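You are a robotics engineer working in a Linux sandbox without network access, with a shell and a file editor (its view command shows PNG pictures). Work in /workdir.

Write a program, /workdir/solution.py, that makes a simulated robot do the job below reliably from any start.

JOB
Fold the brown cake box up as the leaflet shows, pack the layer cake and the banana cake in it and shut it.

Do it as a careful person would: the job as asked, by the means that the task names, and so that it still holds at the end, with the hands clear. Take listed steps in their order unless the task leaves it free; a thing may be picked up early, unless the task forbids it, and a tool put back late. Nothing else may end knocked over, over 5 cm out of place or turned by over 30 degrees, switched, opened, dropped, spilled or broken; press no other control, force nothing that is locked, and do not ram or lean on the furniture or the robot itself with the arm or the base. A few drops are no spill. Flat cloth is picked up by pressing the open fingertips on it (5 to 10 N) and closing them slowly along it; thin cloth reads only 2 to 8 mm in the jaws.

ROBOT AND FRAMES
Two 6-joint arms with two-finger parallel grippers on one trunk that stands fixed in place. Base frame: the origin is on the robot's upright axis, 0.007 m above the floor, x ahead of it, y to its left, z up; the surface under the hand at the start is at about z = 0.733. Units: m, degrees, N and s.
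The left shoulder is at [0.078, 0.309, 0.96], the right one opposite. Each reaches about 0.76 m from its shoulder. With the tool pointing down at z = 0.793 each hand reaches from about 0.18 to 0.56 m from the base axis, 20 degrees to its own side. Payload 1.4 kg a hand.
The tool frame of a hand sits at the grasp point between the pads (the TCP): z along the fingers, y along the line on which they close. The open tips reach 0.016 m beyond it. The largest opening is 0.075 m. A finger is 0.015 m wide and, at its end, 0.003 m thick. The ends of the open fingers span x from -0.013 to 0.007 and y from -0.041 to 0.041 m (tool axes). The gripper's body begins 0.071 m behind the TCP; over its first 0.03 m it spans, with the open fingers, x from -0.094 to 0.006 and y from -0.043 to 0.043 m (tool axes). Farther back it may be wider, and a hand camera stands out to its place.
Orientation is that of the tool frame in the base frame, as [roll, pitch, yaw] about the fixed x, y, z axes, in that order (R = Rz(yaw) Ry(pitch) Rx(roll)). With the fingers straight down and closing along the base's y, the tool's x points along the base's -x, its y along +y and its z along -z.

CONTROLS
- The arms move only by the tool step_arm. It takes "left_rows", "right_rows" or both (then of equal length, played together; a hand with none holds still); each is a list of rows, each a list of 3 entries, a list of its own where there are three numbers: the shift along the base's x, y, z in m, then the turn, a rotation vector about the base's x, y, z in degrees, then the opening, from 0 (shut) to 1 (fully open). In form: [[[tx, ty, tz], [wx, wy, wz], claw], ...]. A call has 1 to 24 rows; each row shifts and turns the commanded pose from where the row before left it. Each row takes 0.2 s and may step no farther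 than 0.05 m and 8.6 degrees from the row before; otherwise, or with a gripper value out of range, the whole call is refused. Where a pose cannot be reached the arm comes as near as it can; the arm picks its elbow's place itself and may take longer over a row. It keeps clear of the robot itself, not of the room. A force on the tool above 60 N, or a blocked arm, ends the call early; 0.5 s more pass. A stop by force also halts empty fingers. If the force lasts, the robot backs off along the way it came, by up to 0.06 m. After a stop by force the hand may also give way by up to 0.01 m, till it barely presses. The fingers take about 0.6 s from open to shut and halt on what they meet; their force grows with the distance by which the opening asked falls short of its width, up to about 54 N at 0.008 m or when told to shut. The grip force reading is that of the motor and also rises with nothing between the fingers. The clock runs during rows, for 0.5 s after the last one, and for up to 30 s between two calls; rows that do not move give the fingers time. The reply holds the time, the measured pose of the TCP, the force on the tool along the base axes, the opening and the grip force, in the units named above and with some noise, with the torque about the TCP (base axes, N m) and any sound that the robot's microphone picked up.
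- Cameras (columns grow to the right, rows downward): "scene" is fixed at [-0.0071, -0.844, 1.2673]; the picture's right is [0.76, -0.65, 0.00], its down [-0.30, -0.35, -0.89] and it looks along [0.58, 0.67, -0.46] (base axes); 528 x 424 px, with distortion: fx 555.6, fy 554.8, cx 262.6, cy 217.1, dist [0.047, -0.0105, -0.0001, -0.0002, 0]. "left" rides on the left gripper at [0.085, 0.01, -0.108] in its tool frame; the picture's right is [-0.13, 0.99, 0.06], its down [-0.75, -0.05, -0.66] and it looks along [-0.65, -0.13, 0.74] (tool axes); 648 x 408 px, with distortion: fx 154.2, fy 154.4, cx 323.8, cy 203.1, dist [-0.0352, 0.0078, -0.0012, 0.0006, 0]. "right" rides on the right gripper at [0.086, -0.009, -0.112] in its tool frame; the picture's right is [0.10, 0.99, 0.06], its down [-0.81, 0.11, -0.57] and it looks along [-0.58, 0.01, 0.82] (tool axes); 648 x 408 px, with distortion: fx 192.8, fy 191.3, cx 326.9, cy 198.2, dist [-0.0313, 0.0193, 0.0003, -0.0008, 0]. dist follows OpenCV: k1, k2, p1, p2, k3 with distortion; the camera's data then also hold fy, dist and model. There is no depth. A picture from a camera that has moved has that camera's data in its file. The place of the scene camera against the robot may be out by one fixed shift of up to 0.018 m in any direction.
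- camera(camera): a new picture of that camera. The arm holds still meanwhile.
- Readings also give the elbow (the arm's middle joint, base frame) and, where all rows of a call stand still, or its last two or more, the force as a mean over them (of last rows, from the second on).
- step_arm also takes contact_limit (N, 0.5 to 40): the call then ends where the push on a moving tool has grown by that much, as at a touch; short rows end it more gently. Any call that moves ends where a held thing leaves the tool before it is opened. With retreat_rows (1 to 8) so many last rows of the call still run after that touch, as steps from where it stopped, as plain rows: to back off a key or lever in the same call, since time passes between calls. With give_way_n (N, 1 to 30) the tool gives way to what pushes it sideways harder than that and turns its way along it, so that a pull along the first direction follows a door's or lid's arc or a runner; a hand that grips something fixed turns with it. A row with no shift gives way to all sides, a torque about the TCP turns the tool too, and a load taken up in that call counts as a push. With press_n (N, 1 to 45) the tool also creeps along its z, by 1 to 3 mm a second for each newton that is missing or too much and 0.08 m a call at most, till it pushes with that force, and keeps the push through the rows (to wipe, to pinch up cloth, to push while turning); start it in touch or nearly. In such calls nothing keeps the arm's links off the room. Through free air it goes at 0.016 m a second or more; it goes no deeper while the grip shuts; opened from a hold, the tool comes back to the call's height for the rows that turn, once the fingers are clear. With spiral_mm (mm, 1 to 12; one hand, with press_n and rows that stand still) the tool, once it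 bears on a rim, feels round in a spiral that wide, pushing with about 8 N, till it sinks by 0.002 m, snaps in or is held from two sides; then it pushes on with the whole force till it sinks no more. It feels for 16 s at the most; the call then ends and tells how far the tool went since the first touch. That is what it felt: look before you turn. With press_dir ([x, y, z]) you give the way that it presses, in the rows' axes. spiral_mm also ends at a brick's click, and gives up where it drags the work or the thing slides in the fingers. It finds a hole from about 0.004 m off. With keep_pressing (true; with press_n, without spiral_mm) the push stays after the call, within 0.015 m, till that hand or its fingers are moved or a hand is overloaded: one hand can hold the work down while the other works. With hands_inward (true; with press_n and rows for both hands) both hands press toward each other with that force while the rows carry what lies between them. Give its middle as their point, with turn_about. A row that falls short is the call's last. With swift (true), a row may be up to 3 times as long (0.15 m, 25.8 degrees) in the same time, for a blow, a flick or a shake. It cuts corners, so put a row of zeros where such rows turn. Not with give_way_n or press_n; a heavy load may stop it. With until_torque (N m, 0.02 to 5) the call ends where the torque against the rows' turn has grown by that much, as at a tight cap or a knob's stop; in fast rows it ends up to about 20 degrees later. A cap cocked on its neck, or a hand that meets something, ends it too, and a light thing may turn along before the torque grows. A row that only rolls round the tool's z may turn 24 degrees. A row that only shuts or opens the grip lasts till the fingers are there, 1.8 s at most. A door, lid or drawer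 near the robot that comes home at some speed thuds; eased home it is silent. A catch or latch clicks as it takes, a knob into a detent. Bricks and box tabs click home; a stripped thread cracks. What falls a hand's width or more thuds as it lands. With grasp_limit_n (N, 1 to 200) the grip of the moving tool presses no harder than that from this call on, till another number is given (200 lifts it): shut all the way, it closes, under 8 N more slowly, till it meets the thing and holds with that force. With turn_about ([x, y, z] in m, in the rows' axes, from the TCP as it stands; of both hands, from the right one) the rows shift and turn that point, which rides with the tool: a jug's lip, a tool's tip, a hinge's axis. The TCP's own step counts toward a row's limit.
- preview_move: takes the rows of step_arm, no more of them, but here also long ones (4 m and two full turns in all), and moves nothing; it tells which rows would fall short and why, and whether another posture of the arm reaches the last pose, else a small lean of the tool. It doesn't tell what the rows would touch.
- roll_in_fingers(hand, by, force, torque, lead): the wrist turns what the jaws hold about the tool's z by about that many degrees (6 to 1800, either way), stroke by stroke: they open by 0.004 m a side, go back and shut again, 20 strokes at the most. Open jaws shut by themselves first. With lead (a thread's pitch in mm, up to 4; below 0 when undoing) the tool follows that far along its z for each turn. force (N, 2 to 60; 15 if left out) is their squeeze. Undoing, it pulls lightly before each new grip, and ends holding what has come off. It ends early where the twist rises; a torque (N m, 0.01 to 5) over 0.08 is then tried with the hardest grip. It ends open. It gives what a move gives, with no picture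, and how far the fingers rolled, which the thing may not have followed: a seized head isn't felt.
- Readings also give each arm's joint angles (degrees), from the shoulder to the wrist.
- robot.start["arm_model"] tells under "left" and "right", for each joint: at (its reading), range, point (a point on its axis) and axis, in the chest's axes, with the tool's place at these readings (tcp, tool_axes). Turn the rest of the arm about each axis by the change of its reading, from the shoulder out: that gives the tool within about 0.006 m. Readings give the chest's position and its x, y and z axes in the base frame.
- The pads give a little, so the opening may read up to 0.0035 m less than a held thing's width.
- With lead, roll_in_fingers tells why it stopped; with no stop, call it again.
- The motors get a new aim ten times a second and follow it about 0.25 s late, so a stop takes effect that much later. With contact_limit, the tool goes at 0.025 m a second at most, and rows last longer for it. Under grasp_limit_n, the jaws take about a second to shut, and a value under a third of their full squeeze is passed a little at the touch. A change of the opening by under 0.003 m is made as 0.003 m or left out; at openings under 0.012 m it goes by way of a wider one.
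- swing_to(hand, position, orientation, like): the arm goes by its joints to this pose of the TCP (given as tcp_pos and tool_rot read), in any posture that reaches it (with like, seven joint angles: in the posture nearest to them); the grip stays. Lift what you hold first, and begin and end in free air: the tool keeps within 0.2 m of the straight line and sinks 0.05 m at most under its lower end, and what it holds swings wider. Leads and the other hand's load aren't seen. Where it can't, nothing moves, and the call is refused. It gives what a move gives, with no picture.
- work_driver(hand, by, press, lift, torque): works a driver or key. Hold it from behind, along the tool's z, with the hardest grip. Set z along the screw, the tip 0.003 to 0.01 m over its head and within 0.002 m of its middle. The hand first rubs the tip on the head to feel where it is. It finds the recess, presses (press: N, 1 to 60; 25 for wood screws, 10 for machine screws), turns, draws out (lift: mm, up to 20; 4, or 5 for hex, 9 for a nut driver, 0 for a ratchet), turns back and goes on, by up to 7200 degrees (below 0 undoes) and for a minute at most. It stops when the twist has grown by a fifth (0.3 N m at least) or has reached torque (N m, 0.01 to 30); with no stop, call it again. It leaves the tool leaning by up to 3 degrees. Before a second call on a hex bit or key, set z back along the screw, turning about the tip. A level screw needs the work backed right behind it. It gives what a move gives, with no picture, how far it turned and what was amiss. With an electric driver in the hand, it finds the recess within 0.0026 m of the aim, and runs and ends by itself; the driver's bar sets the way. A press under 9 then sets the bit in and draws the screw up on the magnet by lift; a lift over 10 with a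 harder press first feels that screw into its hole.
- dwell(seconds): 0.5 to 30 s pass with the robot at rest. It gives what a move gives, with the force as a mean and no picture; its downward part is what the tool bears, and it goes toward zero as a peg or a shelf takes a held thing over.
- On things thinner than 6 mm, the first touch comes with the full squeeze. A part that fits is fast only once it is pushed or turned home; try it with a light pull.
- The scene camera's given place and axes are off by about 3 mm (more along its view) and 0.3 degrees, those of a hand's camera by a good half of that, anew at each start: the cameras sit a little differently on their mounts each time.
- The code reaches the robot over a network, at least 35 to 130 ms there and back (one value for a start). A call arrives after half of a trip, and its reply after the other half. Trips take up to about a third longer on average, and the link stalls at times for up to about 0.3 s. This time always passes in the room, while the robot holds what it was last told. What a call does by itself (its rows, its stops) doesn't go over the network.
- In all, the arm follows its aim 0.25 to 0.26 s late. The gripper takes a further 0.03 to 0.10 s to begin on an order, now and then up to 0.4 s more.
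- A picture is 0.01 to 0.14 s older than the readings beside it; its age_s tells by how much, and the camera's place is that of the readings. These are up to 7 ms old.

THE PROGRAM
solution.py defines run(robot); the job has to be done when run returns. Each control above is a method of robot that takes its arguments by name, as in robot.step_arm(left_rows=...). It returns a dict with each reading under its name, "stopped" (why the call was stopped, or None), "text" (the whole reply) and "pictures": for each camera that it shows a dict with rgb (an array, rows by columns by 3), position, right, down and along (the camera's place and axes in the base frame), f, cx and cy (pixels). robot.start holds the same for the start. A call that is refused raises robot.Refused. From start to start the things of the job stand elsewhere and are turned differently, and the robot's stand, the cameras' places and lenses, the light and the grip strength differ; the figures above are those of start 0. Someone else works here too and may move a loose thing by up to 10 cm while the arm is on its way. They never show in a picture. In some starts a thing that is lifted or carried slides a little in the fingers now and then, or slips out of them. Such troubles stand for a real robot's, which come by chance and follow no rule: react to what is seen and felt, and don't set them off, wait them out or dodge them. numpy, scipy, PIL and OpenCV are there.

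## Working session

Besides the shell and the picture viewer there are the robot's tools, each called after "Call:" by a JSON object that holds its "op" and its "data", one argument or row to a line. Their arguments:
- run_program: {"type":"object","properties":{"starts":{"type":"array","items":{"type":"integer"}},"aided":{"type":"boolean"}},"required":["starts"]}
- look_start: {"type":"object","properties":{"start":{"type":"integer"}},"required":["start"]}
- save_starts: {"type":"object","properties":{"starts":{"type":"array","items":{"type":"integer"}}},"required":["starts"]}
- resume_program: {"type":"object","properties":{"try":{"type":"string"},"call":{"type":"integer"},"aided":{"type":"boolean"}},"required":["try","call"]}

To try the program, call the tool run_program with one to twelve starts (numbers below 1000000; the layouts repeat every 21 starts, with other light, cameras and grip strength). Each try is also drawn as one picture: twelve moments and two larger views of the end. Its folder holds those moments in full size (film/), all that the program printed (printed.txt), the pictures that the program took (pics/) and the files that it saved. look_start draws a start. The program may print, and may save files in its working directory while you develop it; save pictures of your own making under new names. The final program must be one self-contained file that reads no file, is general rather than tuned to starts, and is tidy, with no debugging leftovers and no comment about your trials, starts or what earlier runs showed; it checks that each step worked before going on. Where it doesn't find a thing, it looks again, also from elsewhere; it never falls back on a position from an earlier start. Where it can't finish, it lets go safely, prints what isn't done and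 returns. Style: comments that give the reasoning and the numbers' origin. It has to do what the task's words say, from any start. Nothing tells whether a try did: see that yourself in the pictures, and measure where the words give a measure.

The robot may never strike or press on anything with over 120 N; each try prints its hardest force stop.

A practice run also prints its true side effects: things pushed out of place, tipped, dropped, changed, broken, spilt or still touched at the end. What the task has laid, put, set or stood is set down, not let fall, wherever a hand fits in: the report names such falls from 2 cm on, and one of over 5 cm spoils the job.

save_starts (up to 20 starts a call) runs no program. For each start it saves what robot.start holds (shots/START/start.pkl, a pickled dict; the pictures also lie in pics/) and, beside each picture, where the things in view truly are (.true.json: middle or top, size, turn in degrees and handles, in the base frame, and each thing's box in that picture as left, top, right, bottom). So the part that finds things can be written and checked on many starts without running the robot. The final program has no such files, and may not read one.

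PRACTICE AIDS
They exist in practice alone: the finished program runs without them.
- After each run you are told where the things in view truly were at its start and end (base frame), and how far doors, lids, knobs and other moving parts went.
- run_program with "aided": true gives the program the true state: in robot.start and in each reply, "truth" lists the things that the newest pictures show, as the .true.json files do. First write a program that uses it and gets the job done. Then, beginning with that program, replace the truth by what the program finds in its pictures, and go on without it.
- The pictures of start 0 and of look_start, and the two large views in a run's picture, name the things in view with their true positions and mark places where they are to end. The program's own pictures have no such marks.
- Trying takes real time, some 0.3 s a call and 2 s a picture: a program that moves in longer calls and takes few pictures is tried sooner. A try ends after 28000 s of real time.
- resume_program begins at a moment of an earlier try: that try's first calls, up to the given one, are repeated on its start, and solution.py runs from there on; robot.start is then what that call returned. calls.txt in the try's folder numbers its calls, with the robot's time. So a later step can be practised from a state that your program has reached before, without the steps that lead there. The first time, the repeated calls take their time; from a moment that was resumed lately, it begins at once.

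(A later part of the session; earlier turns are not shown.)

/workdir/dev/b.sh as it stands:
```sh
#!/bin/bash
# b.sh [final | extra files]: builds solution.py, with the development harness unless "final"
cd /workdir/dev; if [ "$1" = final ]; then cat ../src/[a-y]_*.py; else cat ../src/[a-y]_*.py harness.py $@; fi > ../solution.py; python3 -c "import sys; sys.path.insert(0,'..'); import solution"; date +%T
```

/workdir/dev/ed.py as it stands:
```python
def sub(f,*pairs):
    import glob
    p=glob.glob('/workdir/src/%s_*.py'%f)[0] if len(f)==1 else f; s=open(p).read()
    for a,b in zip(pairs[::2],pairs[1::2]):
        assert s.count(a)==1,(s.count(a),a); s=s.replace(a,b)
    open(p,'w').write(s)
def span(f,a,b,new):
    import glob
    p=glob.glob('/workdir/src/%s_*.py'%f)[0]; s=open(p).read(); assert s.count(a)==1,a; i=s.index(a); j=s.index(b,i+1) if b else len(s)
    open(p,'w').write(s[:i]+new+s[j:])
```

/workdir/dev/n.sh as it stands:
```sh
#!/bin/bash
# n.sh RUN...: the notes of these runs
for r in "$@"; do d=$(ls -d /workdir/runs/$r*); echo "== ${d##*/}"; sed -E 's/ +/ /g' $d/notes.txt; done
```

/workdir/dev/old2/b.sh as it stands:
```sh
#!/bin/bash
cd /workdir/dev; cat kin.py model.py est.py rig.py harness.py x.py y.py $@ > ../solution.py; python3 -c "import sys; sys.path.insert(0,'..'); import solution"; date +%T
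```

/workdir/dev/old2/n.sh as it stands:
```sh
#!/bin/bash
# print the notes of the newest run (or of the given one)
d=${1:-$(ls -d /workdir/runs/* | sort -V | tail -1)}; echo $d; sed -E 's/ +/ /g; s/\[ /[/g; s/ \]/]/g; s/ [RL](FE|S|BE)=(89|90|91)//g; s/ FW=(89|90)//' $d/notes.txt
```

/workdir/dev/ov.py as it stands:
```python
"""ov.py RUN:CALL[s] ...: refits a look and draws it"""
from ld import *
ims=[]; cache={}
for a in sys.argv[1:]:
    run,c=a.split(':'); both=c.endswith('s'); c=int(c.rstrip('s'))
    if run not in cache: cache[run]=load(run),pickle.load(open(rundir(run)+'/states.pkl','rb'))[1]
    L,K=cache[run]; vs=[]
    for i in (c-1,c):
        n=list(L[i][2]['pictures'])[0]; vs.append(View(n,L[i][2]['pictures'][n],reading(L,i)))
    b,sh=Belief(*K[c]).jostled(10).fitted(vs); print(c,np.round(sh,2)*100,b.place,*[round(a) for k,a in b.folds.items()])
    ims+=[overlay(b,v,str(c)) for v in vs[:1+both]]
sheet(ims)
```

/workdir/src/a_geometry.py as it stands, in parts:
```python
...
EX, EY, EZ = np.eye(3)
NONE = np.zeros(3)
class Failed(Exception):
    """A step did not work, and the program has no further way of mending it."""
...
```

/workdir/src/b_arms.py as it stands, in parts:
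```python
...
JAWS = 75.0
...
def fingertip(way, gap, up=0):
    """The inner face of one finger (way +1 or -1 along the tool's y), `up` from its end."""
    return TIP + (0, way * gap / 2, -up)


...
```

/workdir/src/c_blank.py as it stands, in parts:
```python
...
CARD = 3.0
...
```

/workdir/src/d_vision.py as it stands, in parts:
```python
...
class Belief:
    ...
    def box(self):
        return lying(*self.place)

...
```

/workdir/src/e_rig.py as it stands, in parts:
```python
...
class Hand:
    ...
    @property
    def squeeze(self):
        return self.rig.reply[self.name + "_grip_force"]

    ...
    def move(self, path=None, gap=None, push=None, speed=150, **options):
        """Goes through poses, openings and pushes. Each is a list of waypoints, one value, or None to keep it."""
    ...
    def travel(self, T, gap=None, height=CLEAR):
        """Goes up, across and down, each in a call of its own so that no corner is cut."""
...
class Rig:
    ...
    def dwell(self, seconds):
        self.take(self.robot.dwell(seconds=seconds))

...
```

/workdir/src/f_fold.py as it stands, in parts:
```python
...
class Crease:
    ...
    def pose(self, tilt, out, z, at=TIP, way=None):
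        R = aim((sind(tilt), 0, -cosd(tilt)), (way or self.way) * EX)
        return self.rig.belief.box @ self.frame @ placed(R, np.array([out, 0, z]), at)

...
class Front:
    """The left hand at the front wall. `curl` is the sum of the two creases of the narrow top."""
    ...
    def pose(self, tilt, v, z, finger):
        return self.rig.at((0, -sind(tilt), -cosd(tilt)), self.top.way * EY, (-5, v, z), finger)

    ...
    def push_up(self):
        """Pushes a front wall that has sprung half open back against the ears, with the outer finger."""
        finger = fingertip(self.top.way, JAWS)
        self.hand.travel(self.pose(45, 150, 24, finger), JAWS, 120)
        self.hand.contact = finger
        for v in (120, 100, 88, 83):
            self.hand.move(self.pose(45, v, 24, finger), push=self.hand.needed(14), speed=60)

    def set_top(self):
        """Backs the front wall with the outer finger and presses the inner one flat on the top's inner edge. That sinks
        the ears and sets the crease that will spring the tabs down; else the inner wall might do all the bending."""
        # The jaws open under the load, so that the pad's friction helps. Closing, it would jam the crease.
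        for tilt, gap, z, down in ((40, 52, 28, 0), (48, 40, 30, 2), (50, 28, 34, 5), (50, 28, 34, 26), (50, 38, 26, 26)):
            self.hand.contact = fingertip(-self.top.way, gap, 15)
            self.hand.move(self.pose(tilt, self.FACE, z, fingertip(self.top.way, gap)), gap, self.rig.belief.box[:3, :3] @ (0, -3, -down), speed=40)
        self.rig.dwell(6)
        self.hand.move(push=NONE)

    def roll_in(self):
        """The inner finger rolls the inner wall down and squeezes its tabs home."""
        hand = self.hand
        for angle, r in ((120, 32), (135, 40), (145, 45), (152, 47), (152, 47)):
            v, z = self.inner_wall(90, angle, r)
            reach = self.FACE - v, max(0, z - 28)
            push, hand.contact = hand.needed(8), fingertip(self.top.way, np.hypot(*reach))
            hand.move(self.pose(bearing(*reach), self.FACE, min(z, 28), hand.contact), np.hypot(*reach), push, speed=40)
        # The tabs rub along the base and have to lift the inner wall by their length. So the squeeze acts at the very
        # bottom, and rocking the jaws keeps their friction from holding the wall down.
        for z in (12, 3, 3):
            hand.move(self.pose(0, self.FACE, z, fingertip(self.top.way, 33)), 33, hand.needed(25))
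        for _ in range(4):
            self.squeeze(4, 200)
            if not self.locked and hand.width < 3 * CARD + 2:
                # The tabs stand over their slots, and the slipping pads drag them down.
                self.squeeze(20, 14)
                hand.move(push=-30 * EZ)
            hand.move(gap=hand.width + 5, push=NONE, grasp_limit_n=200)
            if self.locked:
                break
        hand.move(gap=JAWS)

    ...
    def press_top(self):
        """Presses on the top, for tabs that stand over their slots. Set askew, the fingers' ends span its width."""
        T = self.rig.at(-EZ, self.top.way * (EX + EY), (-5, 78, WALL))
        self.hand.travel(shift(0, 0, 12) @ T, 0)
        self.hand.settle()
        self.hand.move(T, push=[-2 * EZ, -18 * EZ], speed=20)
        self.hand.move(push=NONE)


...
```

Call:
{"op": "resume_program", "data": {
  "try": "064_start17",
  "call": 542,
  "aided": true
}}

```text
start 17: the program ran to its end; ended at 985 s after 80 calls; force stops 0; side effects: none; picture: runs/067_start17/film.png
truly, at the start (base frame, m): brown cake box middle [0.459, -0.213, 0.735], turned -160.0 degrees; layer cake middle [0.483, 0.11, 0.748], turned 89.0 degrees; brown cake box inside top [0.46, -0.215, 0.736], turned -160.0 degrees; banana cake middle [0.686, 0.274, 0.748], turned -34.0 degrees; brown cake box right front ear middle [0.311, -0.153, 0.735], turned to -0.0 degrees (shut 90.0, open 0.0); brown cake box wall top middle [0.412, -0.084, 0.735], turned to -0.0 degrees (shut 90.0, open 0.0); brown cake box front wall middle [0.422, -0.112, 0.735], turned to -0.0 degrees (shut 90.0, open 0.0); brown cake box right side middle [0.348, -0.254, 0.735], turned to 0.0 degrees (shut 90.0, open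 0.0); brown cake box inner wall middle [0.402, -0.056, 0.735], turned to -0.0 degrees (shut 90.0, open 0.0); brown cake box right back ear middle [0.385, -0.355, 0.735], turned to 0.0 degrees (shut 90.0, open 0.0); brown cake box left front ear middle [0.533, -0.072, 0.735], turned to -0.0 degrees (shut 90.0, open 0.0); brown cake box back wall middle [0.496, -0.315, 0.735], turned to -0.0 degrees (shut 90.0, open 0.0); brown cake box left side middle [0.57, -0.173, 0.735], turned to 0.0 degrees (shut 90.0, open 0.0); brown cake box left back ear middle [0.607, -0.274, 0.735], turned to 0.0 degrees (shut 90.0, open 0.0); brown cake box right lid wing middle [0.431, -0.452, 0.735], turned to 0.0 degrees (shut 90.0, open 0.0)
truly, at the end (base frame, m): brown cake box middle [0.419, -0.025, 0.735], turned -180.0 degrees; layer cake middle [0.6, 0.226, 0.748], turned 172.0 degrees; brown cake box inside top [0.419, -0.026, 0.737], turned -180.0 degrees; banana cake middle [0.623, 0.121, 0.748], turned -18.0 degrees; brown cake box lid flap middle [0.42, -0.334, 0.735], turned to 0.0 degrees (shut 90.0, open 0.0); brown cake box right lid wing middle [0.312, -0.24, 0.735], turned to 0.2 degrees (shut 90.0, open 0.0); brown cake box lid middle [0.42, -0.236, 0.735], turned to -0.0 degrees (shut 90.0, open 0.0); brown cake box wall top middle [0.418, 0.054, 0.789], turned to 80.1 degrees (shut 90.0, open 0.0); brown cake box right front ear middle [0.356, 0.053, 0.762], turned to 89.6 degrees (shut 90.0, open 0.0); brown cake box front wall middle [0.418, 0.057, 0.762], turned to 89.5 degrees (shut 90.0, open 0.0); brown cake box left lid wing middle [0.527, -0.239, 0.735], turned to 0.3 degrees (shut 90.0, open 0.0); brown cake box inner wall middle [0.418, 0.05, 0.763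], turned to 99.0 degrees (shut 90.0, open 0.0); brown cake box left front ear middle [0.481, 0.054, 0.762], turned to 89.6 degrees (shut 90.0, open 0.0); brown cake box back wall middle [0.419, -0.133, 0.735], turned to 0.0 degrees (shut 90.0, open 0.0); brown cake box right back ear middle [0.356, -0.103, 0.762], turned to 90.3 degrees (shut 90.0, open 0.0); brown cake box left back ear middle [0.482, -0.103, 0.762], turned to 89.1 degrees (shut 90.0, open 0.0)
truly, parts that move: brown cake box right front ear turns from 90 (shut) to 0 (open) degrees: -0 at the start, -23.3 to 148.6 on the way, 89.6 at the end; brown cake box wall top turns from 90 (shut) to 0 (open) degrees: -0 at the start, -0.1 to 91.4 on the way, 80.1 at the end; brown cake box front wall turns from 90 (shut) to 0 (open) degrees: -0 at the start, -0.9 to 90.5 on the way, 89.5 at the end; brown cake box right side turns from 90 (shut) to 0 (open) degrees: 0 at the start, 0 to 144.5 on the way, 88.8 at the end; brown cake box inner wall turns from 90 (shut) to 0 (open) degrees: -0 at the start, -0 to 110.3 on the way, 99 at the end; brown cake box right back ear turns from 90 (shut) to 0 (open) degrees: 0 at the start, -23.2 to 153.2 on the way, 90.3 at the end; brown cake box left front ear turns from 90 (shut) to 0 (open) degrees: -0 at the start, -27.8 to 140.8 on the way, 89.6 at the end; brown cake box back wall turns from 90 (shut) to 0 (open) degrees: -0 at the start, -0.9 to 0.7 on the way, 0 at the end
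The box is folded, packed and shut.
```

Call:
{"op": "resume_program", "data": {
  "try": "062_start12",
  "call": 399,
  "aided": true
}}

```text
start 12: the program ran to its end; ended at 728 s after 55 calls; force stops 0; side effects: none; picture: runs/068_start12/film.png
truly, at the start (base frame, m): brown cake box middle [0.505, -0.137, 0.739], turned 176.0 degrees; layer cake middle [0.547, 0.326, 0.753], turned -21.0 degrees; brown cake box inside top [0.505, -0.139, 0.74], turned 176.0 degrees; banana cake middle [0.537, 0.208, 0.753], turned -7.0 degrees; brown cake box lid flap middle [0.483, -0.446, 0.739], turned to 0.0 degrees (shut 90.0, open 0.0); brown cake box right lid wing middle [0.383, -0.344, 0.739], turned to 0.0 degrees (shut 90.0, open 0.0); brown cake box lid middle [0.49, -0.348, 0.739], turned to 0.0 degrees (shut 90.0, open 0.0); brown cake box right back ear middle [0.38, -0.237, 0.739], turned to 0.0 degrees (shut 90.0, open 0.0); brown cake box left lid wing middle [0.597, -0.359, 0.739], turned to 0.0 degrees (shut 90.0, open 0.0); brown cake box back wall middle [0.497, -0.245, 0.739], turned to -0.0 degrees (shut 90.0, open 0.0); brown cake box left back ear middle [0.615, -0.253, 0.739], turned to 0.0 degrees (shut 90.0, open 0.0); brown cake box right side middle [0.387, -0.129, 0.739], turned to 0.0 degrees (shut 90.0, open 0.0)
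truly, at the end (base frame, m): brown cake box middle [0.413, -0.02, 0.739], turned -179.0 degrees; layer cake middle [0.6, 0.309, 0.753], turned 2.0 degrees; brown cake box inside top [0.413, -0.022, 0.741], turned -179.0 degrees; banana cake middle [0.601, 0.128, 0.753], turned -17.0 degrees; brown cake box lid flap middle [0.416, -0.33, 0.739], turned to 0.0 degrees (shut 90.0, open 0.0); brown cake box right lid wing middle [0.308, -0.236, 0.739], turned to 0.3 degrees (shut 90.0, open 0.0); brown cake box lid middle [0.415, -0.232, 0.739], turned to -0.0 degrees (shut 90.0, open 0.0); brown cake box right front ear middle [0.349, 0.057, 0.766], turned to 89.6 degrees (shut 90.0, open 0.0); brown cake box wall top middle [0.412, 0.058, 0.793], turned to 81.8 degrees (shut 90.0, open 0.0); brown cake box left lid wing middle [0.523, -0.234, 0.739], turned to 0.2 degrees (shut 90.0, open 0.0); brown cake box front wall middle [0.412, 0.061, 0.766], turned to 89.5 degrees (shut 90.0, open 0.0); brown cake box inner wall middle [0.412, 0.054, 0.767], turned to 97.4 degrees (shut 90.0, open 0.0); brown cake box back wall middle [0.414, -0.129, 0.739], turned to -0.0 degrees (shut 90.0, open 0.0); brown cake box left front ear middle [0.474, 0.059, 0.765], turned to 89.6 degrees (shut 90.0, open 0.0); brown cake box right back ear middle [0.351, -0.099, 0.766], turned to 90.4 degrees (shut 90.0, open 0.0); brown cake box left back ear middle [0.475, -0.098, 0.765], turned to 90.3 degrees (shut 90.0, open 0.0)
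truly, parts that move: brown cake box lid flap turns from 90 (shut) to 0 (open) degrees: 0 at the start, 0 to 0 on the way, 0 at the end; brown cake box right lid wing turns from 90 (shut) to 0 (open) degrees: 0 at the start, 0 to 0.3 on the way, 0.3 at the end; brown cake box lid turns from 90 (shut) to 0 (open) degrees: 0 at the start, -0.1 to 0.7 on the way, -0 at the end; brown cake box right back ear turns from 90 (shut) to 0 (open) degrees: 0 at the start, -10.7 to 153.6 on the way, 90.4 at the end; brown cake box left lid wing turns from 90 (shut) to 0 (open) degrees: 0 at the start, 0 to 0.2 on the way, 0.2 at the end; brown cake box back wall turns from 90 (shut) to 0 (open) degrees: -0 at the start, -0.8 to 0.7 on the way, -0 at the end; brown cake box left back ear turns from 90 (shut) to 0 (open) degrees: 0 at the start, -55 to 153.3 on the way, 90.3 at the end; brown cake box right side turns from 90 (shut) to 0 (open) degrees: 0 at the start, 0 to 139.8 on the way, 88.8 at the end
The box is folded, packed and shut.
```

```bash
cd /workdir/dev; ./n.sh 067 068 | cut -c1-700
```

```text
== 067_start17
[618] <546 91,98 -2,1,0 TO~17> swing_up: fs=86 nfe=91 ffe=91 FR=90 TO=37 IN=47 (fs=88 FR=88 TO=82 IN=58) set_top: TO=75 IN=54 {614 heard: click, click} roll_in: TO=80 IN=99 #4 done
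[622] END cpu 2
== 068_start12
[450] <403 97,100 2,1,0 TO~10> swing_up: nfe=97 ffe=104 FR=91 TO=55 IN=21 (ns=90 nfe=90 ffe=90 TO=98 IN=37) set_top: FR=83 TO=80 IN=24 {444 heard: click, click} roll_in: FR=90 IN=97 #4 done
[454] END cpu 1
```

```bash
cd /workdir/dev; ./py tr.py 067 left 563 616 front top inner "near front ear" "far front ear" "near side" "far side" | cut -c1-100; ls -l --time-style=+%T ../runs/067*/ ../runs/068*/ | grep -E "solution|notes|calls"
```

```text
563 3 g52 w52 3N -6,83,36 -6,44,71 F 4,-4,-3 | 90.5 33.3 43.5 90.5 91.1 86.7 85.9  
564 3 g40 w41 5N -1,84,36 -1,57,67 F -1,-4,-3 | 90.5 34.2 44.0 91.6 91.2 86.7 86.0  
565 2 g28 w29 5N 0,82,43 0,64,65 F -1,-3,-8 | 90.5 38.1 45.9 91.9 91.5 86.6 86.0  
566 9 g28 w29 8N 3,81,31 2,62,53 F -6,2,-20 | 87.4 70.8 63.8 89.3 89.3 87.0 87.0  
567 1 g38 w40 7N -4,82,15 -4,55,44 F -1,2,-18 | 87.5 73.4 65.1 89.3 89.3 87.4 87.3  
568 dw w39 7N -2,83,14 -3,56,43 F -3,4,-17 | 87.7 82.5 58.4 89.4 89.4 88.5 88.5  
569 11 g38 w38 3N -6,87,17 -6,62,45 F 1,-1,0 | 85.6 74.9 53.5 89.2 89.3 88.5 88.6  
570 10 g38 w38 0N -9,86,33 -9,50,47 F 3,-3,-2 | 88.6 67.5 46.0 89.7 89.5 87.5 88.5  
571 7 g37 w37 1N -11,90,35 -11,52,35 F 5,-6,-3 | 89.7 75.2 52.5 91.4 89.6 88.0 88.5  
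572 2 g35 w34 2N -5,84,31 -5,49,31 F 1,-1,-4 | 90.1 79.4 56.8 92.1 90.2 88.4 88.7  
573 2 g31 w31 2N -4,84,20 -4,53,20 F 0,-2,-5 | 90.2 86.9 61.9 92.0 90.1 88.9 89.1  
574 1 g31 w31 2N -5,83,17 -5,52,17 F 1,-2,-6 | 90.1 89.4 62.0 91.8 89.9 89.1 89.2  
575 1 g33 w32 2N -3,82,11 -3,51,11 F -1,0,-4 | 89.5 90.8 63.3 90.8 89.9 89.3 89.3  
576 1 g33 w32 2N -3,82,3 -3,51,4 F 0,-1,-5 | 89.2 91.4 63.2 90.3 89.6 89.3 89.3  
577 1 g33 w32 2N -10,90,3 -10,59,2 F 5,-8,-7 | 89.1 91.4 63.2 90.2 89.6 89.3 89.3  
578 3 g23 w25 21N -4,84,3 -4,59,3 F 1,-1,0 | 89.6 90.6 70.7 90.7 89.6 89.3 89.3  
579 1 g23 w24 10N 0,84,4 0,60,4 F -2,2,0 | 88.8 88.9 74.2 89.5 89.5 89.2 89.3  
580 1 g0 w20 51N -11,92,3 -11,72,3 F 6,-5,0 | 89.7 79.3 87.7 89.6 89.6 89.0 89.3  
581 8 g0 w9 39N -8,86,3 -8,77,3 F 3,-2,-2 | 89.9 71.1 109.1 89.8 89.6 88.4 89.2  
582 dw w8 38N -7,85,3 -7,76,4 F 2,-1,-2 | 89.9 71.1 109.0 89.6 89.6 88.4 89.2  
583 1 g23 w22 0N -7,91,4 -7,69,4 F 2,-1,1 | 89.8 69.5 108.9 89.6 89.6 88.4 89.2  
584 1 g23 w22 0N -6,91,17 -6,69,17 F 0,-1,2 | 89.8 69.5 108.9 89.6 89.6 88.4 89.2  
585 1 g0 w9 21N -1,83,19 -1,75,19 F -2,0,1 | 90.0 69.8 110.3 89.6 89.6 88.3 89.2  
586 8 g0 w9 21N -8,87,18 -8,78,18 F 2,-3,-2 | 90.0 70.8 109.3 89.6 89.6 88.3 89.2  
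587 dw w9 21N -6,86,18 -6,77,18 F 1,-2,-2 | 89.9 70.8 109.3 89.6 89.6 88.4 89.2  
588 12 g0 w9 21N -4,80,19 -4,72,19 F 1,-2,-26 | 89.9 73.4 106.8 89.6 89.6 88.4 89.2  
589 12 g14 w13 0N 7,79,19 7,66,19 F -7,6,2 | 89.7 74.6 104.3 89.6 89.6 88.5 89.2  
590 1 g23 w23 0N -5,90,19 -5,68,19 F -1,-1,0 | 89.7 74.6 104.3 89.6 89.6 88.5 89.2  
591 1 g23 w23 0N -5,90,4 -5,67,4 F 1,0,-1 | 89.7 74.6 104.3 89.6 89.6 88.5 89.2  
592 1 g0 w8 57N -4,83,5 -4,74,5 F 0,0,-3 | 89.9 75.3 105.1 89.6 89.6 88.6 89.2  
593 8 g0 w8 57N -13,89,4 -13,80,4 F 6,-5,-4 | 90.0 75.0 105.3 89.6 89.6 88.6 89.1  
594 dw w8 57N -7,86,5 -7,77,5 F 2,-3,-4 | 90.0 75.0 105.3 89.6 89.6 88.6 89.1  
595 1 g23 w23 0N -2,87,7 -2,64,7 F 0,1,-1 | 89.7 74.7 104.3 89.6 89.6 88.6 89.1  
596 1 g23 w23 0N -7,91,15 -7,68,15 F 1,-1,1 | 89.7 74.7 104.3 89.6 89.6 88.6 89.1  
597 1 g23 w23 0N -4,89,19 -4,66,19 F 0,0,1 | 89.7 74.7 104.3 89.6 89.6 88.6 89.1  
598 1 g0 w9 13N -1,83,20 -1,74,20 F -2,0,0 | 90.1 75.6 104.6 89.7 89.7 88.6 89.1  
599 8 g0 w9 13N -2,84,19 -2,74,19 F -1,-1,-3 | 89.8 76.2 104.1 89.6 89.6 88.6 89.1  
600 dw w9 13N -4,84,19 -4,75,19 F 0,-1,-2 | 89.8 76.2 104.1 89.6 89.6 88.6 89.1  
601 12 g0 w9 14N -7,81,5 -7,71,5 F 2,-2,-22 | 89.7 79.9 100.5 89.6 89.6 88.7 89.0  
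602 12 g14 w14 0N -5,85,17 -5,70,17 F 0,0,0 | 89.6 79.4 99.7 89.6 89.6 88.7 89.0  
603 1 g23 w23 0N -3,89,17 -3,66,17 F -1,0,1 | 89.6 79.4 99.7 89.6 89.6 88.7 89.0  
604 1 g23 w23 0N -8,91,6 -8,68,6 F 4,-4,-2 | 89.6 79.4 99.7 89.6 89.6 88.7 89.0  
605 1 g0 w8 57N -5,85,6 -5,77,6 F 2,-3,-3 | 90.0 79.5 101.0 89.6 89.6 88.8 89.0  
606 8 g0 w8 57N -13,88,6 -13,80,6 F 6,-4,-4 | 90.0 79.8 100.8 89.6 89.6 88.8 89.0  
607 dw w8 57N -7,85,6 -7,77,6 F 2,-3,-4 | 90.0 79.8 100.8 89.6 89.6 88.8 89.0  
608 1 g23 w23 0N -5,89,7 -5,66,7 F 2,-1,-1 | 89.6 78.9 100.2 89.6 89.6 88.8 89.0  
609 1 g23 w23 0N -8,92,15 -8,69,15 F 1,-1,2 | 89.6 78.9 100.2 89.6 89.6 88.8 89.0  
610 1 g23 w23 0N -2,86,21 -2,63,21 F -1,1,0 | 89.6 78.9 100.2 89.6 89.6 88.8 89.0  
611 1 g0 w9 13N -2,81,21 -2,72,21 F -2,1,-2 | 90.2 79.3 101.1 89.7 89.7 88.8 88.9  
612 8 g0 w9 13N -17,92,19 -17,83,18 F 8,-7,-2 | 89.8 79.4 100.9 89.6 89.6 88.8 88.9  
613 dw w9 12N -8,86,20 -8,76,20 F 2,-2,-2 | 89.8 79.4 100.9 89.6 89.6 88.8 88.9  
614 12 g0 w9 13N -2,78,5 -2,69,5 F -2,1,-19 | 89.7 80.8 99.6 89.6 89.6 88.8 88.9  
615 12 g14 w14 0N -1,81,18 -1,67,18 F -3,3,2 | 89.6 80.1 99.0 89.6 89.6 88.8 88.9  
-rw-r--r-- 1 agent agent   12648 00:00:00 calls.txt
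-rw-r--r-- 1 agent agent     199 04:02:41 notes.txt
-rw-r--r-- 1 agent agent  254864 03:44:29 solution.py
-rw-r--r-- 1 agent agent    9150 00:00:00 calls.txt
-rw-r--r-- 1 agent agent     208 04:17:31 notes.txt
-rw-r--r-- 1 agent agent  254864 04:03:38 solution.py
```

```bash
cd /workdir/dev; python3 - <<'E'
import sys; sys.path.insert(0,'/workdir/dev')
from ed import *
span('f','''        for _ in range(4):
            self.squeeze(4, 200)''','    def squeeze','''        for _ in range(4):
            if hand.width > 3 * CARD + 2:
                self.squeeze(4, 200)
        if not self.locked:  # the tabs stand over their slots, and the slipping pads drag them down
            self.squeeze(20, 14)
            hand.move(push=-30 * EZ)
        hand.move(gap=hand.width + 5, push=NONE, grasp_limit_n=200)
        hand.move(gap=JAWS)

''')
sub('f','hand.move(T, push=[-2 * EZ, -18 * EZ], speed=20)','hand.move(T, push=[-2 * EZ, -30 * EZ], speed=20)')
E
./b.sh ckpt.py
```

```text
04:18:31
```

Call:
{"op": "resume_program", "data": {
  "try": "064_start17",
  "call": 542,
  "aided": true
}}

```text
start 17: the program ran to its end; ended at 961 s after 71 calls; force stops 0; side effects: none; picture: runs/069_start17/film.png
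truly, at the start (base frame, m): brown cake box middle [0.459, -0.213, 0.735], turned -160.0 degrees; layer cake middle [0.483, 0.11, 0.748], turned 89.0 degrees; brown cake box inside top [0.46, -0.215, 0.736], turned -160.0 degrees; banana cake middle [0.686, 0.274, 0.748], turned -34.0 degrees; brown cake box right front ear middle [0.311, -0.153, 0.735], turned to -0.0 degrees (shut 90.0, open 0.0); brown cake box wall top middle [0.412, -0.084, 0.735], turned to -0.0 degrees (shut 90.0, open 0.0); brown cake box front wall middle [0.422, -0.112, 0.735], turned to -0.0 degrees (shut 90.0, open 0.0); brown cake box right side middle [0.348, -0.254, 0.735], turned to 0.0 degrees (shut 90.0, open 0.0); brown cake box inner wall middle [0.402, -0.056, 0.735], turned to -0.0 degrees (shut 90.0, open 0.0); brown cake box right back ear middle [0.385, -0.355, 0.735], turned to 0.0 degrees (shut 90.0, open 0.0); brown cake box left front ear middle [0.533, -0.072, 0.735], turned to -0.0 degrees (shut 90.0, open 0.0); brown cake box back wall middle [0.496, -0.315, 0.735], turned to -0.0 degrees (shut 90.0, open 0.0); brown cake box left side middle [0.57, -0.173, 0.735], turned to 0.0 degrees (shut 90.0, open 0.0); brown cake box left back ear middle [0.607, -0.274, 0.735], turned to 0.0 degrees (shut 90.0, open 0.0); brown cake box right lid wing middle [0.431, -0.452, 0.735], turned to 0.0 degrees (shut 90.0, open 0.0)
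truly, at the end (base frame, m): brown cake box middle [0.419, -0.027, 0.735], turned 180.0 degrees; layer cake middle [0.6, 0.226, 0.748], turned 172.0 degrees; brown cake box inside top [0.419, -0.029, 0.737], turned 180.0 degrees; banana cake middle [0.623, 0.121, 0.748], turned -18.0 degrees; brown cake box lid flap middle [0.419, -0.337, 0.735], turned to 0.0 degrees (shut 90.0, open 0.0); brown cake box right lid wing middle [0.311, -0.242, 0.735], turned to 0.2 degrees (shut 90.0, open 0.0); brown cake box lid middle [0.419, -0.238, 0.735], turned to 0.0 degrees (shut 90.0, open 0.0); brown cake box wall top middle [0.419, 0.051, 0.788], turned to 88.9 degrees (shut 90.0, open 0.0); brown cake box left lid wing middle [0.526, -0.242, 0.735], turned to 0.3 degrees (shut 90.0, open 0.0); brown cake box front wall middle [0.419, 0.055, 0.762], turned to 89.5 degrees (shut 90.0, open 0.0); brown cake box inner wall middle [0.419, 0.048, 0.762], turned to 90.3 degrees (shut 90.0, open 0.0); brown cake box back wall middle [0.419, -0.135, 0.735], turned to -0.0 degrees (shut 90.0, open 0.0); brown cake box right back ear middle [0.356, -0.105, 0.762], turned to 90.3 degrees (shut 90.0, open 0.0); brown cake box left back ear middle [0.481, -0.106, 0.762], turned to 89.0 degrees (shut 90.0, open 0.0); brown cake box right side middle [0.327, -0.027, 0.762], turned to 89.1 degrees (shut 90.0, open 0.0); brown cake box left side middle [0.511, -0.027, 0.762], turned to 89.2 degrees (shut 90.0, open 0.0)
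truly, parts that move: brown cake box right front ear turns from 90 (shut) to 0 (open) degrees: -0 at the start, -0 to 91.7 on the way, 89.6 at the end; brown cake box wall top turns from 90 (shut) to 0 (open) degrees: -0 at the start, -0 to 88.9 on the way, 88.9 at the end; brown cake box front wall turns from 90 (shut) to 0 (open) degrees: -0 at the start, -0 to 90.5 on the way, 89.5 at the end; brown cake box right side turns from 90 (shut) to 0 (open) degrees: 0 at the start, 0 to 89.7 on the way, 89.1 at the end; brown cake box inner wall turns from 90 (shut) to 0 (open) degrees: -0 at the start, -0 to 107.5 on the way, 90.3 at the end; brown cake box right back ear turns from 90 (shut) to 0 (open) degrees: 0 at the start, 0 to 90.3 on the way, 90.3 at the end; brown cake box left front ear turns from 90 (shut) to 0 (open) degrees: -0 at the start, -0 to 91.6 on the way, 89.6 at the end; brown cake box back wall turns from 90 (shut) to 0 (open) degrees: -0 at the start, -0 to -0 on the way, -0 at the end
The box is folded, packed and shut.
```

```bash
cd /workdir/dev; ./n.sh 069 | cut -c1-900;  ./py tr.py 069 left 580 616 front top inner | cut -c1-100
```

```text
== 069_start17
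[611] <546 89,98 -2,1,0 TO~17> swing_up: fs=86 nfe=92 ffe=92 FR=90 TO=39 IN=44 LEFT (fs=89 FR=88 TO=86 IN=56) set_top: LEFT roll_in: TO=78 IN=101 <602 89,97 0,1,0 FR~93 TO~55 IN~80> {608 heard: click, click} press_top: TO=89 IN=90 #4 done
[613] END cpu 1
580 1 g33 w33 0N -9,87,4 -9,53,3 F 3,-1,-6 | 88.1 84.9 67.6 d0,-2,0,0 
581 1 g33 w33 0N -5,84,4 -5,51,4 F 0,0,-5 | 88.1 84.9 67.6 d0,-2,0,0 
582 2 g23 w25 16N 0,80,4 0,55,4 F -5,2,2 | 90.1 87.2 74.8 d0,-2,0,0 
583 1 g23 w24 8N -2,83,3 -2,60,4 F -3,3,2 | 88.8 87.3 76.6 d0,-2,0,0 
584 1 g0 w18 50N -12,89,2 -12,71,2 F 3,-3,4 | 90.3 74.2 95.0 d0,-2,0,0 
585 8 g0 w8 52N -20,91,3 -20,83,2 F 8,-7,-3 | 90.1 72.8 107.5  
586 dw w8 52N -8,83,4 -8,75,4 F 1,-1,-3 | 90.1 72.8 107.4  
587 1 g23 w23 0N 0,87,6 0,63,6 F -4,4,0 | 89.7 73.0 105.9  
588 1 g23 w23 0N 2,85,18 2,62,18 F -6,4,3 | 89.7 73.0 105.9  
589 1 g0 w9 13N -4,84,18 -4,75,18 F -1,0,-1 | 89.9 73.8 106.4  
590 8 g0 w9 13N -1,81,18 -1,72,18 F -3,1,-1 | 89.8 74.3 105.9  
591 dw w9 13N -5,83,17 -5,74,18 F 0,0,-2 | 89.8 74.3 105.9  
592 12 g0 w9 14N -1,76,4 -1,67,5 F -4,2,-18 | 89.8 78.4 101.9  
593 12 g14 w14 0N -5,86,18 -5,71,18 F -1,1,1 | 89.6 78.1 100.9  
594 1 g75 w75 0N -6,116,18 -6,41,17 F 0,1,2 | 89.6 78.1 100.9  
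595 2 g75 w75 0N 2,117,74 2,42,73 F -5,2,1 | 89.6 78.1 100.9  
596 10 g75 w75 0N -67,390,155 -105,326,156 F -5,0,0 | 89.6 78.1 100.9  
597 st w75 0N -71,390,155 -108,325,156 F -2,1,0 | 89.6 78.1 100.9  
598 st w75 0N -72,390,155 -109,325,156 F -1,1,0 | 89.6 78.1 100.9  
599 st w75 0N -72,390,155 -110,325,156 F -1,1,0 | 89.6 78.1 100.9  
600 9 g75 w75 0N -14,107,106 -61,49,105 F 7,-7,1 | 89.6 78.1 100.9  
603 2 g0 w0 39N -12,87,76 -12,87,76 F 7,-5,-1 | 89.6 78.1 100.9  
604 1 g0 w0 39N -14,88,65 -14,88,65 F 8,-5,0 | 89.6 78.1 100.9  
605 1 g0 w0 39N -12,85,63 -12,85,63 F 7,-5,0 | 89.6 78.1 100.9  
606 1 g0 w0 39N -9,82,61 -9,82,61 F 4,-4,0 | 89.6 78.1 100.9  
607 1 g0 w0 39N -6,81,62 -6,81,62 F 2,-1,0 | 89.6 78.1 100.9  
608 15 g0 w0 39N 2,70,59 2,70,59 F -2,4,-27 | 89.6 88.6 90.6  
609 12 g0 w0 39N 0,76,57 0,76,57 F -1,1,0 | 89.5 88.9 90.3  
610 1 g0 w0 40N -1,79,74 -1,79,74 F -1,0,1 | 89.5 88.9 90.3  
611 9 g75 w75 0N -61,392,157 -99,328,156 F -6,1,0 | 89.5 88.9 90.3  
612 1 g75 w75 0N -68,394,156 -105,330,156 F -1,1,0 | 89.5 88.9 90.3  
613 st w75 0N -68,395,156 -105,330,156 F -1,0,-2 | 89.5 88.9 90.3  
```

```bash
cd /workdir/dev; cat > x.py <<'E'
_st, _sq, _n = Front.set_top, Front.squeeze, [0]
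def _set(self):
    _n[0] += 1
    if _n[0] > 1: _st(self)
def _squeeze(self, z, f):
    if _n[0] > 1: _sq(self, z, f)
    else: self.hand.move(gap=25, push=NONE); self.hand.move(gap=JAWS); raise Upset
Front.set_top, Front.squeeze = _set, _squeeze
E
./b.sh ckpt.py x.py
```

```text
04:23:45
```

Call:
{"op": "resume_program", "data": {
  "try": "064_start17",
  "call": 542,
  "aided": true
}}

```text
start 17: the program ran to its end; ended at 2180 s after 841 calls; force stops 1, the hardest at 60 N; side effects: none; picture: runs/070_start17/film.png
truly, at the start (base frame, m): brown cake box middle [0.459, -0.213, 0.735], turned -160.0 degrees; layer cake middle [0.483, 0.11, 0.748], turned 89.0 degrees; brown cake box inside top [0.46, -0.215, 0.736], turned -160.0 degrees; banana cake middle [0.686, 0.274, 0.748], turned -34.0 degrees; brown cake box right front ear middle [0.311, -0.153, 0.735], turned to -0.0 degrees (shut 90.0, open 0.0); brown cake box wall top middle [0.412, -0.084, 0.735], turned to -0.0 degrees (shut 90.0, open 0.0); brown cake box front wall middle [0.422, -0.112, 0.735], turned to -0.0 degrees (shut 90.0, open 0.0); brown cake box right side middle [0.348, -0.254, 0.735], turned to 0.0 degrees (shut 90.0, open 0.0); brown cake box inner wall middle [0.402, -0.056, 0.735], turned to -0.0 degrees (shut 90.0, open 0.0); brown cake box right back ear middle [0.385, -0.355, 0.735], turned to 0.0 degrees (shut 90.0, open 0.0); brown cake box left front ear middle [0.533, -0.072, 0.735], turned to -0.0 degrees (shut 90.0, open 0.0); brown cake box back wall middle [0.496, -0.315, 0.735], turned to -0.0 degrees (shut 90.0, open 0.0); brown cake box left side middle [0.57, -0.173, 0.735], turned to 0.0 degrees (shut 90.0, open 0.0);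 brown cake box left back ear middle [0.607, -0.274, 0.735], turned to 0.0 degrees (shut 90.0, open 0.0); brown cake box right lid wing middle [0.431, -0.452, 0.735], turned to 0.0 degrees (shut 90.0, open 0.0)
truly, at the end (base frame, m): brown cake box middle [0.43, -0.052, 0.735], turned 180.0 degrees; layer cake middle [0.6, 0.226, 0.748], turned 172.0 degrees; brown cake box inside top [0.43, -0.054, 0.736], turned 180.0 degrees; banana cake middle [0.623, 0.121, 0.748], turned -18.0 degrees; brown cake box lid flap middle [0.428, -0.362, 0.735], turned to 0.0 degrees (shut 90.0, open 0.0); brown cake box right lid wing middle [0.321, -0.266, 0.736], turned to 0.2 degrees (shut 90.0, open 0.0); brown cake box lid middle [0.429, -0.264, 0.736], turned to -1.4 degrees (shut 90.0, open 0.0); brown cake box wall top middle [0.431, 0.062, 0.78], turned to 30.5 degrees (shut 90.0, open 0.0); brown cake box left lid wing middle [0.536, -0.268, 0.736], turned to 0.2 degrees (shut 90.0, open 0.0); brown cake box right back ear middle [0.366, -0.13, 0.763], turned to 89.9 degrees (shut 90.0, open 0.0); brown cake box back wall middle [0.43, -0.161, 0.736], turned to 1.1 degrees (shut 90.0, open 0.0); brown cake box inner wall middle [0.431, 0.037, 0.789], turned to 86.2 degrees (shut 90.0, open 0.0); brown cake box front wall middle [0.431, 0.046, 0.756], turned to 52.2 degrees (shut 90.0, open 0.0); brown cake box right front ear middle [0.367, 0.028, 0.763], turned to 87.7 degrees (shut 90.0, open 0.0); brown cake box left back ear middle [0.493, -0.132, 0.762], turned to 88.6 degrees (shut 90.0, open 0.0); brown cake box left front ear middle [0.494, 0.026, 0.762], turned to 89.7 degrees (shut 90.0, open 0.0)
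truly, parts that move: brown cake box right front ear turns from 90 (shut) to 0 (open) degrees: -0 at the start, -0 to 170.9 on the way, 87.7 at the end; brown cake box wall top turns from 90 (shut) to 0 (open) degrees: -0 at the start, -9.8 to 59 on the way, 30.5 at the end; brown cake box front wall turns from 90 (shut) to 0 (open) degrees: -0 at the start, -0 to 91.5 on the way, 52.2 at the end; brown cake box right side turns from 90 (shut) to 0 (open) degrees: 0 at the start, 0 to 92 on the way, 86.8 at the end; brown cake box inner wall turns from 90 (shut) to 0 (open) degrees: -0 at the start, -0 to 154.3 on the way, 86.2 at the end; brown cake box right back ear turns from 90 (shut) to 0 (open) degrees: 0 at the start, 0 to 90.3 on the way, 89.9 at the end; brown cake box left front ear turns from 90 (shut) to 0 (open) degrees: -0 at the start, -0 to 170.7 on the way, 89.7 at the end; brown cake box back wall turns from 90 (shut) to 0 (open) degrees: -0 at the start, -0 to 17.3 on the way, 1.1 at the end
Stopped, because the front wall does not lock. Not done: roll and lock the front wall
```

```bash
cd /workdir/dev; ./n.sh 070 | cut -c1-1200
```

```text
== 070_start17
[1373] <546 94,98 -2,1,0 TO~17> swing_up: fs=86 nfe=92 ffe=92 FR=90 TO=38 IN=45 set_top: LEFT LEFT LEFT UPSET( roll_in@582) <593 98,94 -3,1,0 TO~55 IN~80> hold: nfe=88 ffe=85 FR=52 TO=25 IN=65 push_up: FR=69 (ns=90 fs=90 ffe=88 FR=51 TO=10 IN=111) set_top: roll_in: ns=87 nfe=97 FR=53 IN=72 <669 98,91 -2,0,1 FR~47 TO~57 IN~83> hold: push_up: FR=67 (FR=32 TO=7 IN=121) set_top: FR=40 TO=-3 roll_in: FR=55 TO=8 IN=71 <743 97,95 -1,0,0 FR~47 TO~56 IN~80> hold: FR=52 push_up: FR=67 (FR=33 TO=5 IN=122) set_top: FR=39 TO=-2 roll_in: nfe=100 ffe=91 FR=54 TO=10 IN=72 <819 98,94 -2,1,0 FR~47 TO~41 IN~43> hold: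 push_up: FR=68 LEFT (FR=27 IN=118) set_top: FR=39 TO=-3 {888 stopped in row 10 (left hand): the force on the tool passed its limit at 60 N } UPSET(the left hand was stopped play@888) <899 99,97 -2,0,0 FR~47 TO~56 IN~80> hold: nfe=89 FR=51 TO=10 IN=76 box426,-45,735,-2 push_up: FR=70 (ns=91 nfe=95 ffe=94 FR=46 TO=-2 IN=124) set_top: ffe=91 TO=-5 IN=126 roll_in: ns=87 nfe=102 ffe=102 FR=55 TO=6 IN=77 <974 93,94 -3,-2,0 FR~42 TO~43 IN~71> hold: FR=51 push_up: FR=73 LEFT (FR=28 IN=105) set_top: FR=39 TO=-4 IN=99 roll_in: nfe=99 FR=59 TO=6 IN=77 <1050 95,95 -3,2,0 FR~46 TO~55 IN~80> hold: FR=
[1383] END cpu 11
```

```bash
cd /workdir/dev; ./py tr.py 070 left 608 630 front top inner | cut -c1-100; ./py ov.py 070:593s
```

```text
608 3 g40 w50 52N -6,92,23 -5,56,58 F 3,-1,-7 | 57.1 9.5 106.9  
609 2 g28 w50 50N -2,94,20 -2,60,55 F -1,0,-3 | 54.5 9.5 107.8  
610 9 g28 w48 56N -1,90,25 0,58,61 F 0,1,-24 | 52.9 10.1 108.5  
611 1 g38 w48 54N -1,90,24 -1,57,60 F -1,-3,-26 | 52.5 10.1 109.0  
612 dw w47 47N -1,90,23 -1,59,58 F -1,-3,-25 | 50.6 10.2 111.3  
613 11 g38 w47 46N -7,97,17 -6,65,51 F 3,-2,0 | 49.8 10.1 111.5  
614 10 g38 w45 46N -7,96,35 -7,55,52 F 1,-8,-2 | 59.7 -7.0 125.7 d0,-1,7,0 
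615 7 g37 w48 57N -14,99,47 -14,52,50 F 6,-14,-6 | 69.7 -1.1 115.9 d1,-2,11,0 
616 2 g35 w49 57N -7,106,25 -7,57,26 F 1,-14,-12 | 71.1 7.1 107.1  
617 1 g31 w49 57N -2,100,25 -1,51,27 F -3,-9,-13 | 71.3 7.1 106.9  
618 1 g31 w49 58N 2,97,25 2,49,28 F -5,-6,-12 | 71.5 7.2 106.8  
619 2 g33 w49 57N -3,99,25 -2,50,27 F -2,-9,-14 | 71.8 7.2 106.6  
620 2 g33 w49 57N 3,96,26 3,47,29 F -6,-8,-20 | 72.0 7.2 106.4  
621 3 g33 w49 57N 0,96,27 0,47,29 F -3,-10,-24 | 72.3 7.0 106.4  
622 8 g23 w49 57N -13,104,23 -13,55,24 F 7,-9,-7 | 72.8 7.0 106.1  
623 1 g23 w49 57N 2,93,24 2,45,27 F -4,1,-4 | 72.7 6.6 106.4  
624 2 g23 w49 57N 2,93,24 2,45,27 F -4,0,-10 | 72.7 6.6 106.4  
625 2 g23 w49 57N 1,92,24 1,44,28 F -3,1,-12 | 72.7 6.6 106.4  
626 2 g23 w49 57N 0,92,25 1,44,28 F -2,0,-17 | 72.7 6.6 106.5  
627 1 g0 w49 57N 1,92,25 1,43,28 F -2,0,-16 | 72.6 6.6 106.5  
628 9 g0 w48 57N -10,101,23 -10,53,25 F 5,-6,-10 | 71.5 6.9 107.1  
629 dw w48 57N -7,101,23 -7,52,25 F 2,-6,-10 | 71.7 6.9 106.9  
593 [98. 94.] [410.5 -25.4 735.8  -1. ] 50 55 80 0 0 0 87 90 90 0 88 89 90 0
```

```bash
cd /workdir/dev; ./py tr.py 070 left 600 608 front top inner | cut -c1-100
```

```text
600 st w75 0N -82,398,154 -118,332,154 F 0,0,0 | 51.9 24.8 65.1  
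601 9 g75 w75 0N -2,152,120 -2,98,173 F -2,-1,0 | 51.9 24.8 65.0  
602 5 g75 w75 0N -3,151,24 -3,98,77 F -1,0,-1 | 51.9 24.8 65.0  
603 3 g75 w75 0N -2,122,24 -2,69,77 F -2,-1,0 | 61.7 25.4 66.8  
604 2 g75 w75 0N -2,101,25 -2,48,78 F -3,0,0 | 52.5 25.4 65.2  
605 1 g75 w75 0N -6,95,20 -5,41,72 F 1,-3,0 | 59.0 25.4 65.1  
606 1 g75 w75 0N -5,91,21 -4,37,73 F 0,-3,0 | 69.3 25.4 65.1  
607 2 g52 w53 7N -12,94,20 -10,52,52 F 6,-5,-1 | 62.4 26.7 88.7  
```

```bash
cd /workdir/dev; python3 - <<'E'
import sys; sys.path.insert(0,'/workdir/dev')
from ed import *
span('f','        self.hand.travel(self.pose(45, 150, 24, finger), JAWS, 120)','        self.rig.dwell(6)\n        self.hand.move(push=NONE)','''        self.hand.travel(self.pose(42, 150, 33, finger), JAWS, 120)
        self.hand.contact = finger
        self.hand.move([self.pose(42, v, 33, finger) for v in (110, self.FACE)], push=[NONE, -6 * self.rig.belief.box[:3, 1]], speed=60)

    def set_top(self):
        """Backs the front wall with the outer finger and presses the inner one flat on the top's inner edge. That sinks
        the ears and sets the crease that will spring the tabs down; else the inner wall might do all the bending."""
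        hand, inward = self.hand, -self.rig.belief.box[:3, 1]
        # The jaws open under the load, so that the pad's friction helps. Closing, it would jam the crease.
        for tilt, gap, z, down in ((40, 52, 30, 0), (48, 40, 30, 2), (50, 28, 34, 5), (50, 28, 34, 28), (50, 38, 26, 28)):
            hand.contact = fingertip(-self.top.way, gap, 15)
            hand.move(self.pose(tilt, self.FACE, z, fingertip(self.top.way, gap)), gap, (5 if down < 5 else 3) * inward - down * EZ, speed=40)
            if hand.squeeze > 40:  # the front wall has stayed open, and the jaws have the inner one by its edge
                raise Upset
''')
sub('/workdir/dev/x.py',"    if _n[0] > 1: _st(self)\n","    if _n[0] > 2: raise Failed('enough')\n    if _n[0] > 1: _st(self)\n")
E
./b.sh ckpt.py x.py
```

```text
05:05:57
```

Call:
{"op": "resume_program", "data": {
  "try": "064_start17",
  "call": 542,
  "aided": true
}}

```text
start 17: the program ran to its end; ended at 1041 s after 124 calls; force stops 0; side effects: none; picture: runs/071_start17/film.png
truly, at the start (base frame, m): brown cake box middle [0.459, -0.213, 0.735], turned -160.0 degrees; layer cake middle [0.483, 0.11, 0.748], turned 89.0 degrees; brown cake box inside top [0.46, -0.215, 0.736], turned -160.0 degrees; banana cake middle [0.686, 0.274, 0.748], turned -34.0 degrees; brown cake box right front ear middle [0.311, -0.153, 0.735], turned to -0.0 degrees (shut 90.0, open 0.0); brown cake box wall top middle [0.412, -0.084, 0.735], turned to -0.0 degrees (shut 90.0, open 0.0); brown cake box front wall middle [0.422, -0.112, 0.735], turned to -0.0 degrees (shut 90.0, open 0.0); brown cake box right side middle [0.348, -0.254, 0.735], turned to 0.0 degrees (shut 90.0, open 0.0); brown cake box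 inner wall middle [0.402, -0.056, 0.735], turned to -0.0 degrees (shut 90.0, open 0.0); brown cake box right back ear middle [0.385, -0.355, 0.735], turned to 0.0 degrees (shut 90.0, open 0.0); brown cake box left front ear middle [0.533, -0.072, 0.735], turned to -0.0 degrees (shut 90.0, open 0.0); brown cake box back wall middle [0.496, -0.315, 0.735], turned to -0.0 degrees (shut 90.0, open 0.0); brown cake box left side middle [0.57, -0.173, 0.735], turned to 0.0 degrees (shut 90.0, open 0.0); brown cake box left back ear middle [0.607, -0.274, 0.735], turned to 0.0 degrees (shut 90.0, open 0.0); brown cake box right lid wing middle [0.431, -0.452, 0.735], turned to 0.0 degrees (shut 90.0, open 0.0)
truly, at the end (base frame, m): brown cake box middle [0.419, -0.023, 0.735], turned 179.0 degrees; layer cake middle [0.6, 0.226, 0.748], turned 172.0 degrees; brown cake box inside top [0.419, -0.024, 0.737], turned 179.0 degrees; banana cake middle [0.623, 0.121, 0.748], turned -18.0 degrees; brown cake box lid flap middle [0.414, -0.332, 0.735], turned to 0.0 degrees (shut 90.0, open 0.0); brown cake box right lid wing middle [0.308, -0.236, 0.735], turned to 0.2 degrees (shut 90.0, open 0.0); brown cake box lid middle [0.415, -0.234, 0.735], turned to -0.0 degrees (shut 90.0, open 0.0); brown cake box wall top middle [0.421, 0.092, 0.78], turned to 32.9 degrees (shut 90.0, open 0.0); brown cake box inner wall middle [0.42, 0.068, 0.794], turned to 70.9 degrees (shut 90.0, open 0.0); brown cake box front wall middle [0.42, 0.075, 0.756], turned to 52.1 degrees (shut 90.0, open 0.0); brown cake box right front ear middle [0.356, 0.058, 0.763], turned to 87.7 degrees (shut 90.0, open 0.0); brown cake box left lid wing middle [0.523, -0.239, 0.735], turned to 0.3 degrees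 (shut 90.0, open 0.0); brown cake box left front ear middle [0.484, 0.057, 0.763], turned to 85.0 degrees (shut 90.0, open 0.0); brown cake box back wall middle [0.417, -0.131, 0.735], turned to 0.0 degrees (shut 90.0, open 0.0); brown cake box right back ear middle [0.354, -0.1, 0.763], turned to 90.2 degrees (shut 90.0, open 0.0); brown cake box left back ear middle [0.481, -0.103, 0.763], turned to 89.0 degrees (shut 90.0, open 0.0)
truly, parts that move: brown cake box right front ear turns from 90 (shut) to 0 (open) degrees: -0 at the start, -0 to 92 on the way, 87.7 at the end; brown cake box wall top turns from 90 (shut) to 0 (open) degrees: -0 at the start, -0 to 59.8 on the way, 32.9 at the end; brown cake box front wall turns from 90 (shut) to 0 (open) degrees: -0 at the start, -0 to 90.6 on the way, 52.1 at the end; brown cake box right side turns from 90 (shut) to 0 (open) degrees: 0 at the start, 0 to 87.9 on the way, 86.7 at the end; brown cake box inner wall turns from 90 (shut) to 0 (open) degrees: -0 at the start, -0 to 123.4 on the way, 70.9 at the end; brown cake box right back ear turns from 90 (shut) to 0 (open) degrees: 0 at the start, 0 to 90.3 on the way, 90.2 at the end; brown cake box left front ear turns from 90 (shut) to 0 (open) degrees: -0 at the start, -0 to 92.2 on the way, 85 at the end; brown cake box back wall turns from 90 (shut) to 0 (open) degrees: -0 at the start, -0 to 0.2 on the way, 0 at the end
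Stopped, because enough. Not done: roll and lock the front wall
```

```bash
cd /workdir/dev; ./n.sh 071 | cut -c1-1200
```

```text
== 071_start17
[655] <546 94,98 -2,1,0 TO~17> swing_up: fs=86 nfe=92 ffe=92 FR=90 TO=38 IN=44 set_top: LEFT LEFT LEFT LEFT LEFT LEFT UPSET( roll_in@588) <599 97,96 -3,1,0 TO~57 IN~82> hold: nfe=88 ffe=85 FR=52 TO=30 IN=65 push_up: nfe=90 ffe=91 FR=90 (FR=87 TO=52 IN=90) set_top: TO=41 LEFT roll_in: ffe=86 FR=55 TO=33 IN=71 <647 97,99 -1,1,0 TO~68 IN~84> hold: FR=52 push_up: ffe=90 FR=90 FAILED enough 
[666] END ffe=85 FR=52 cpu 2
```

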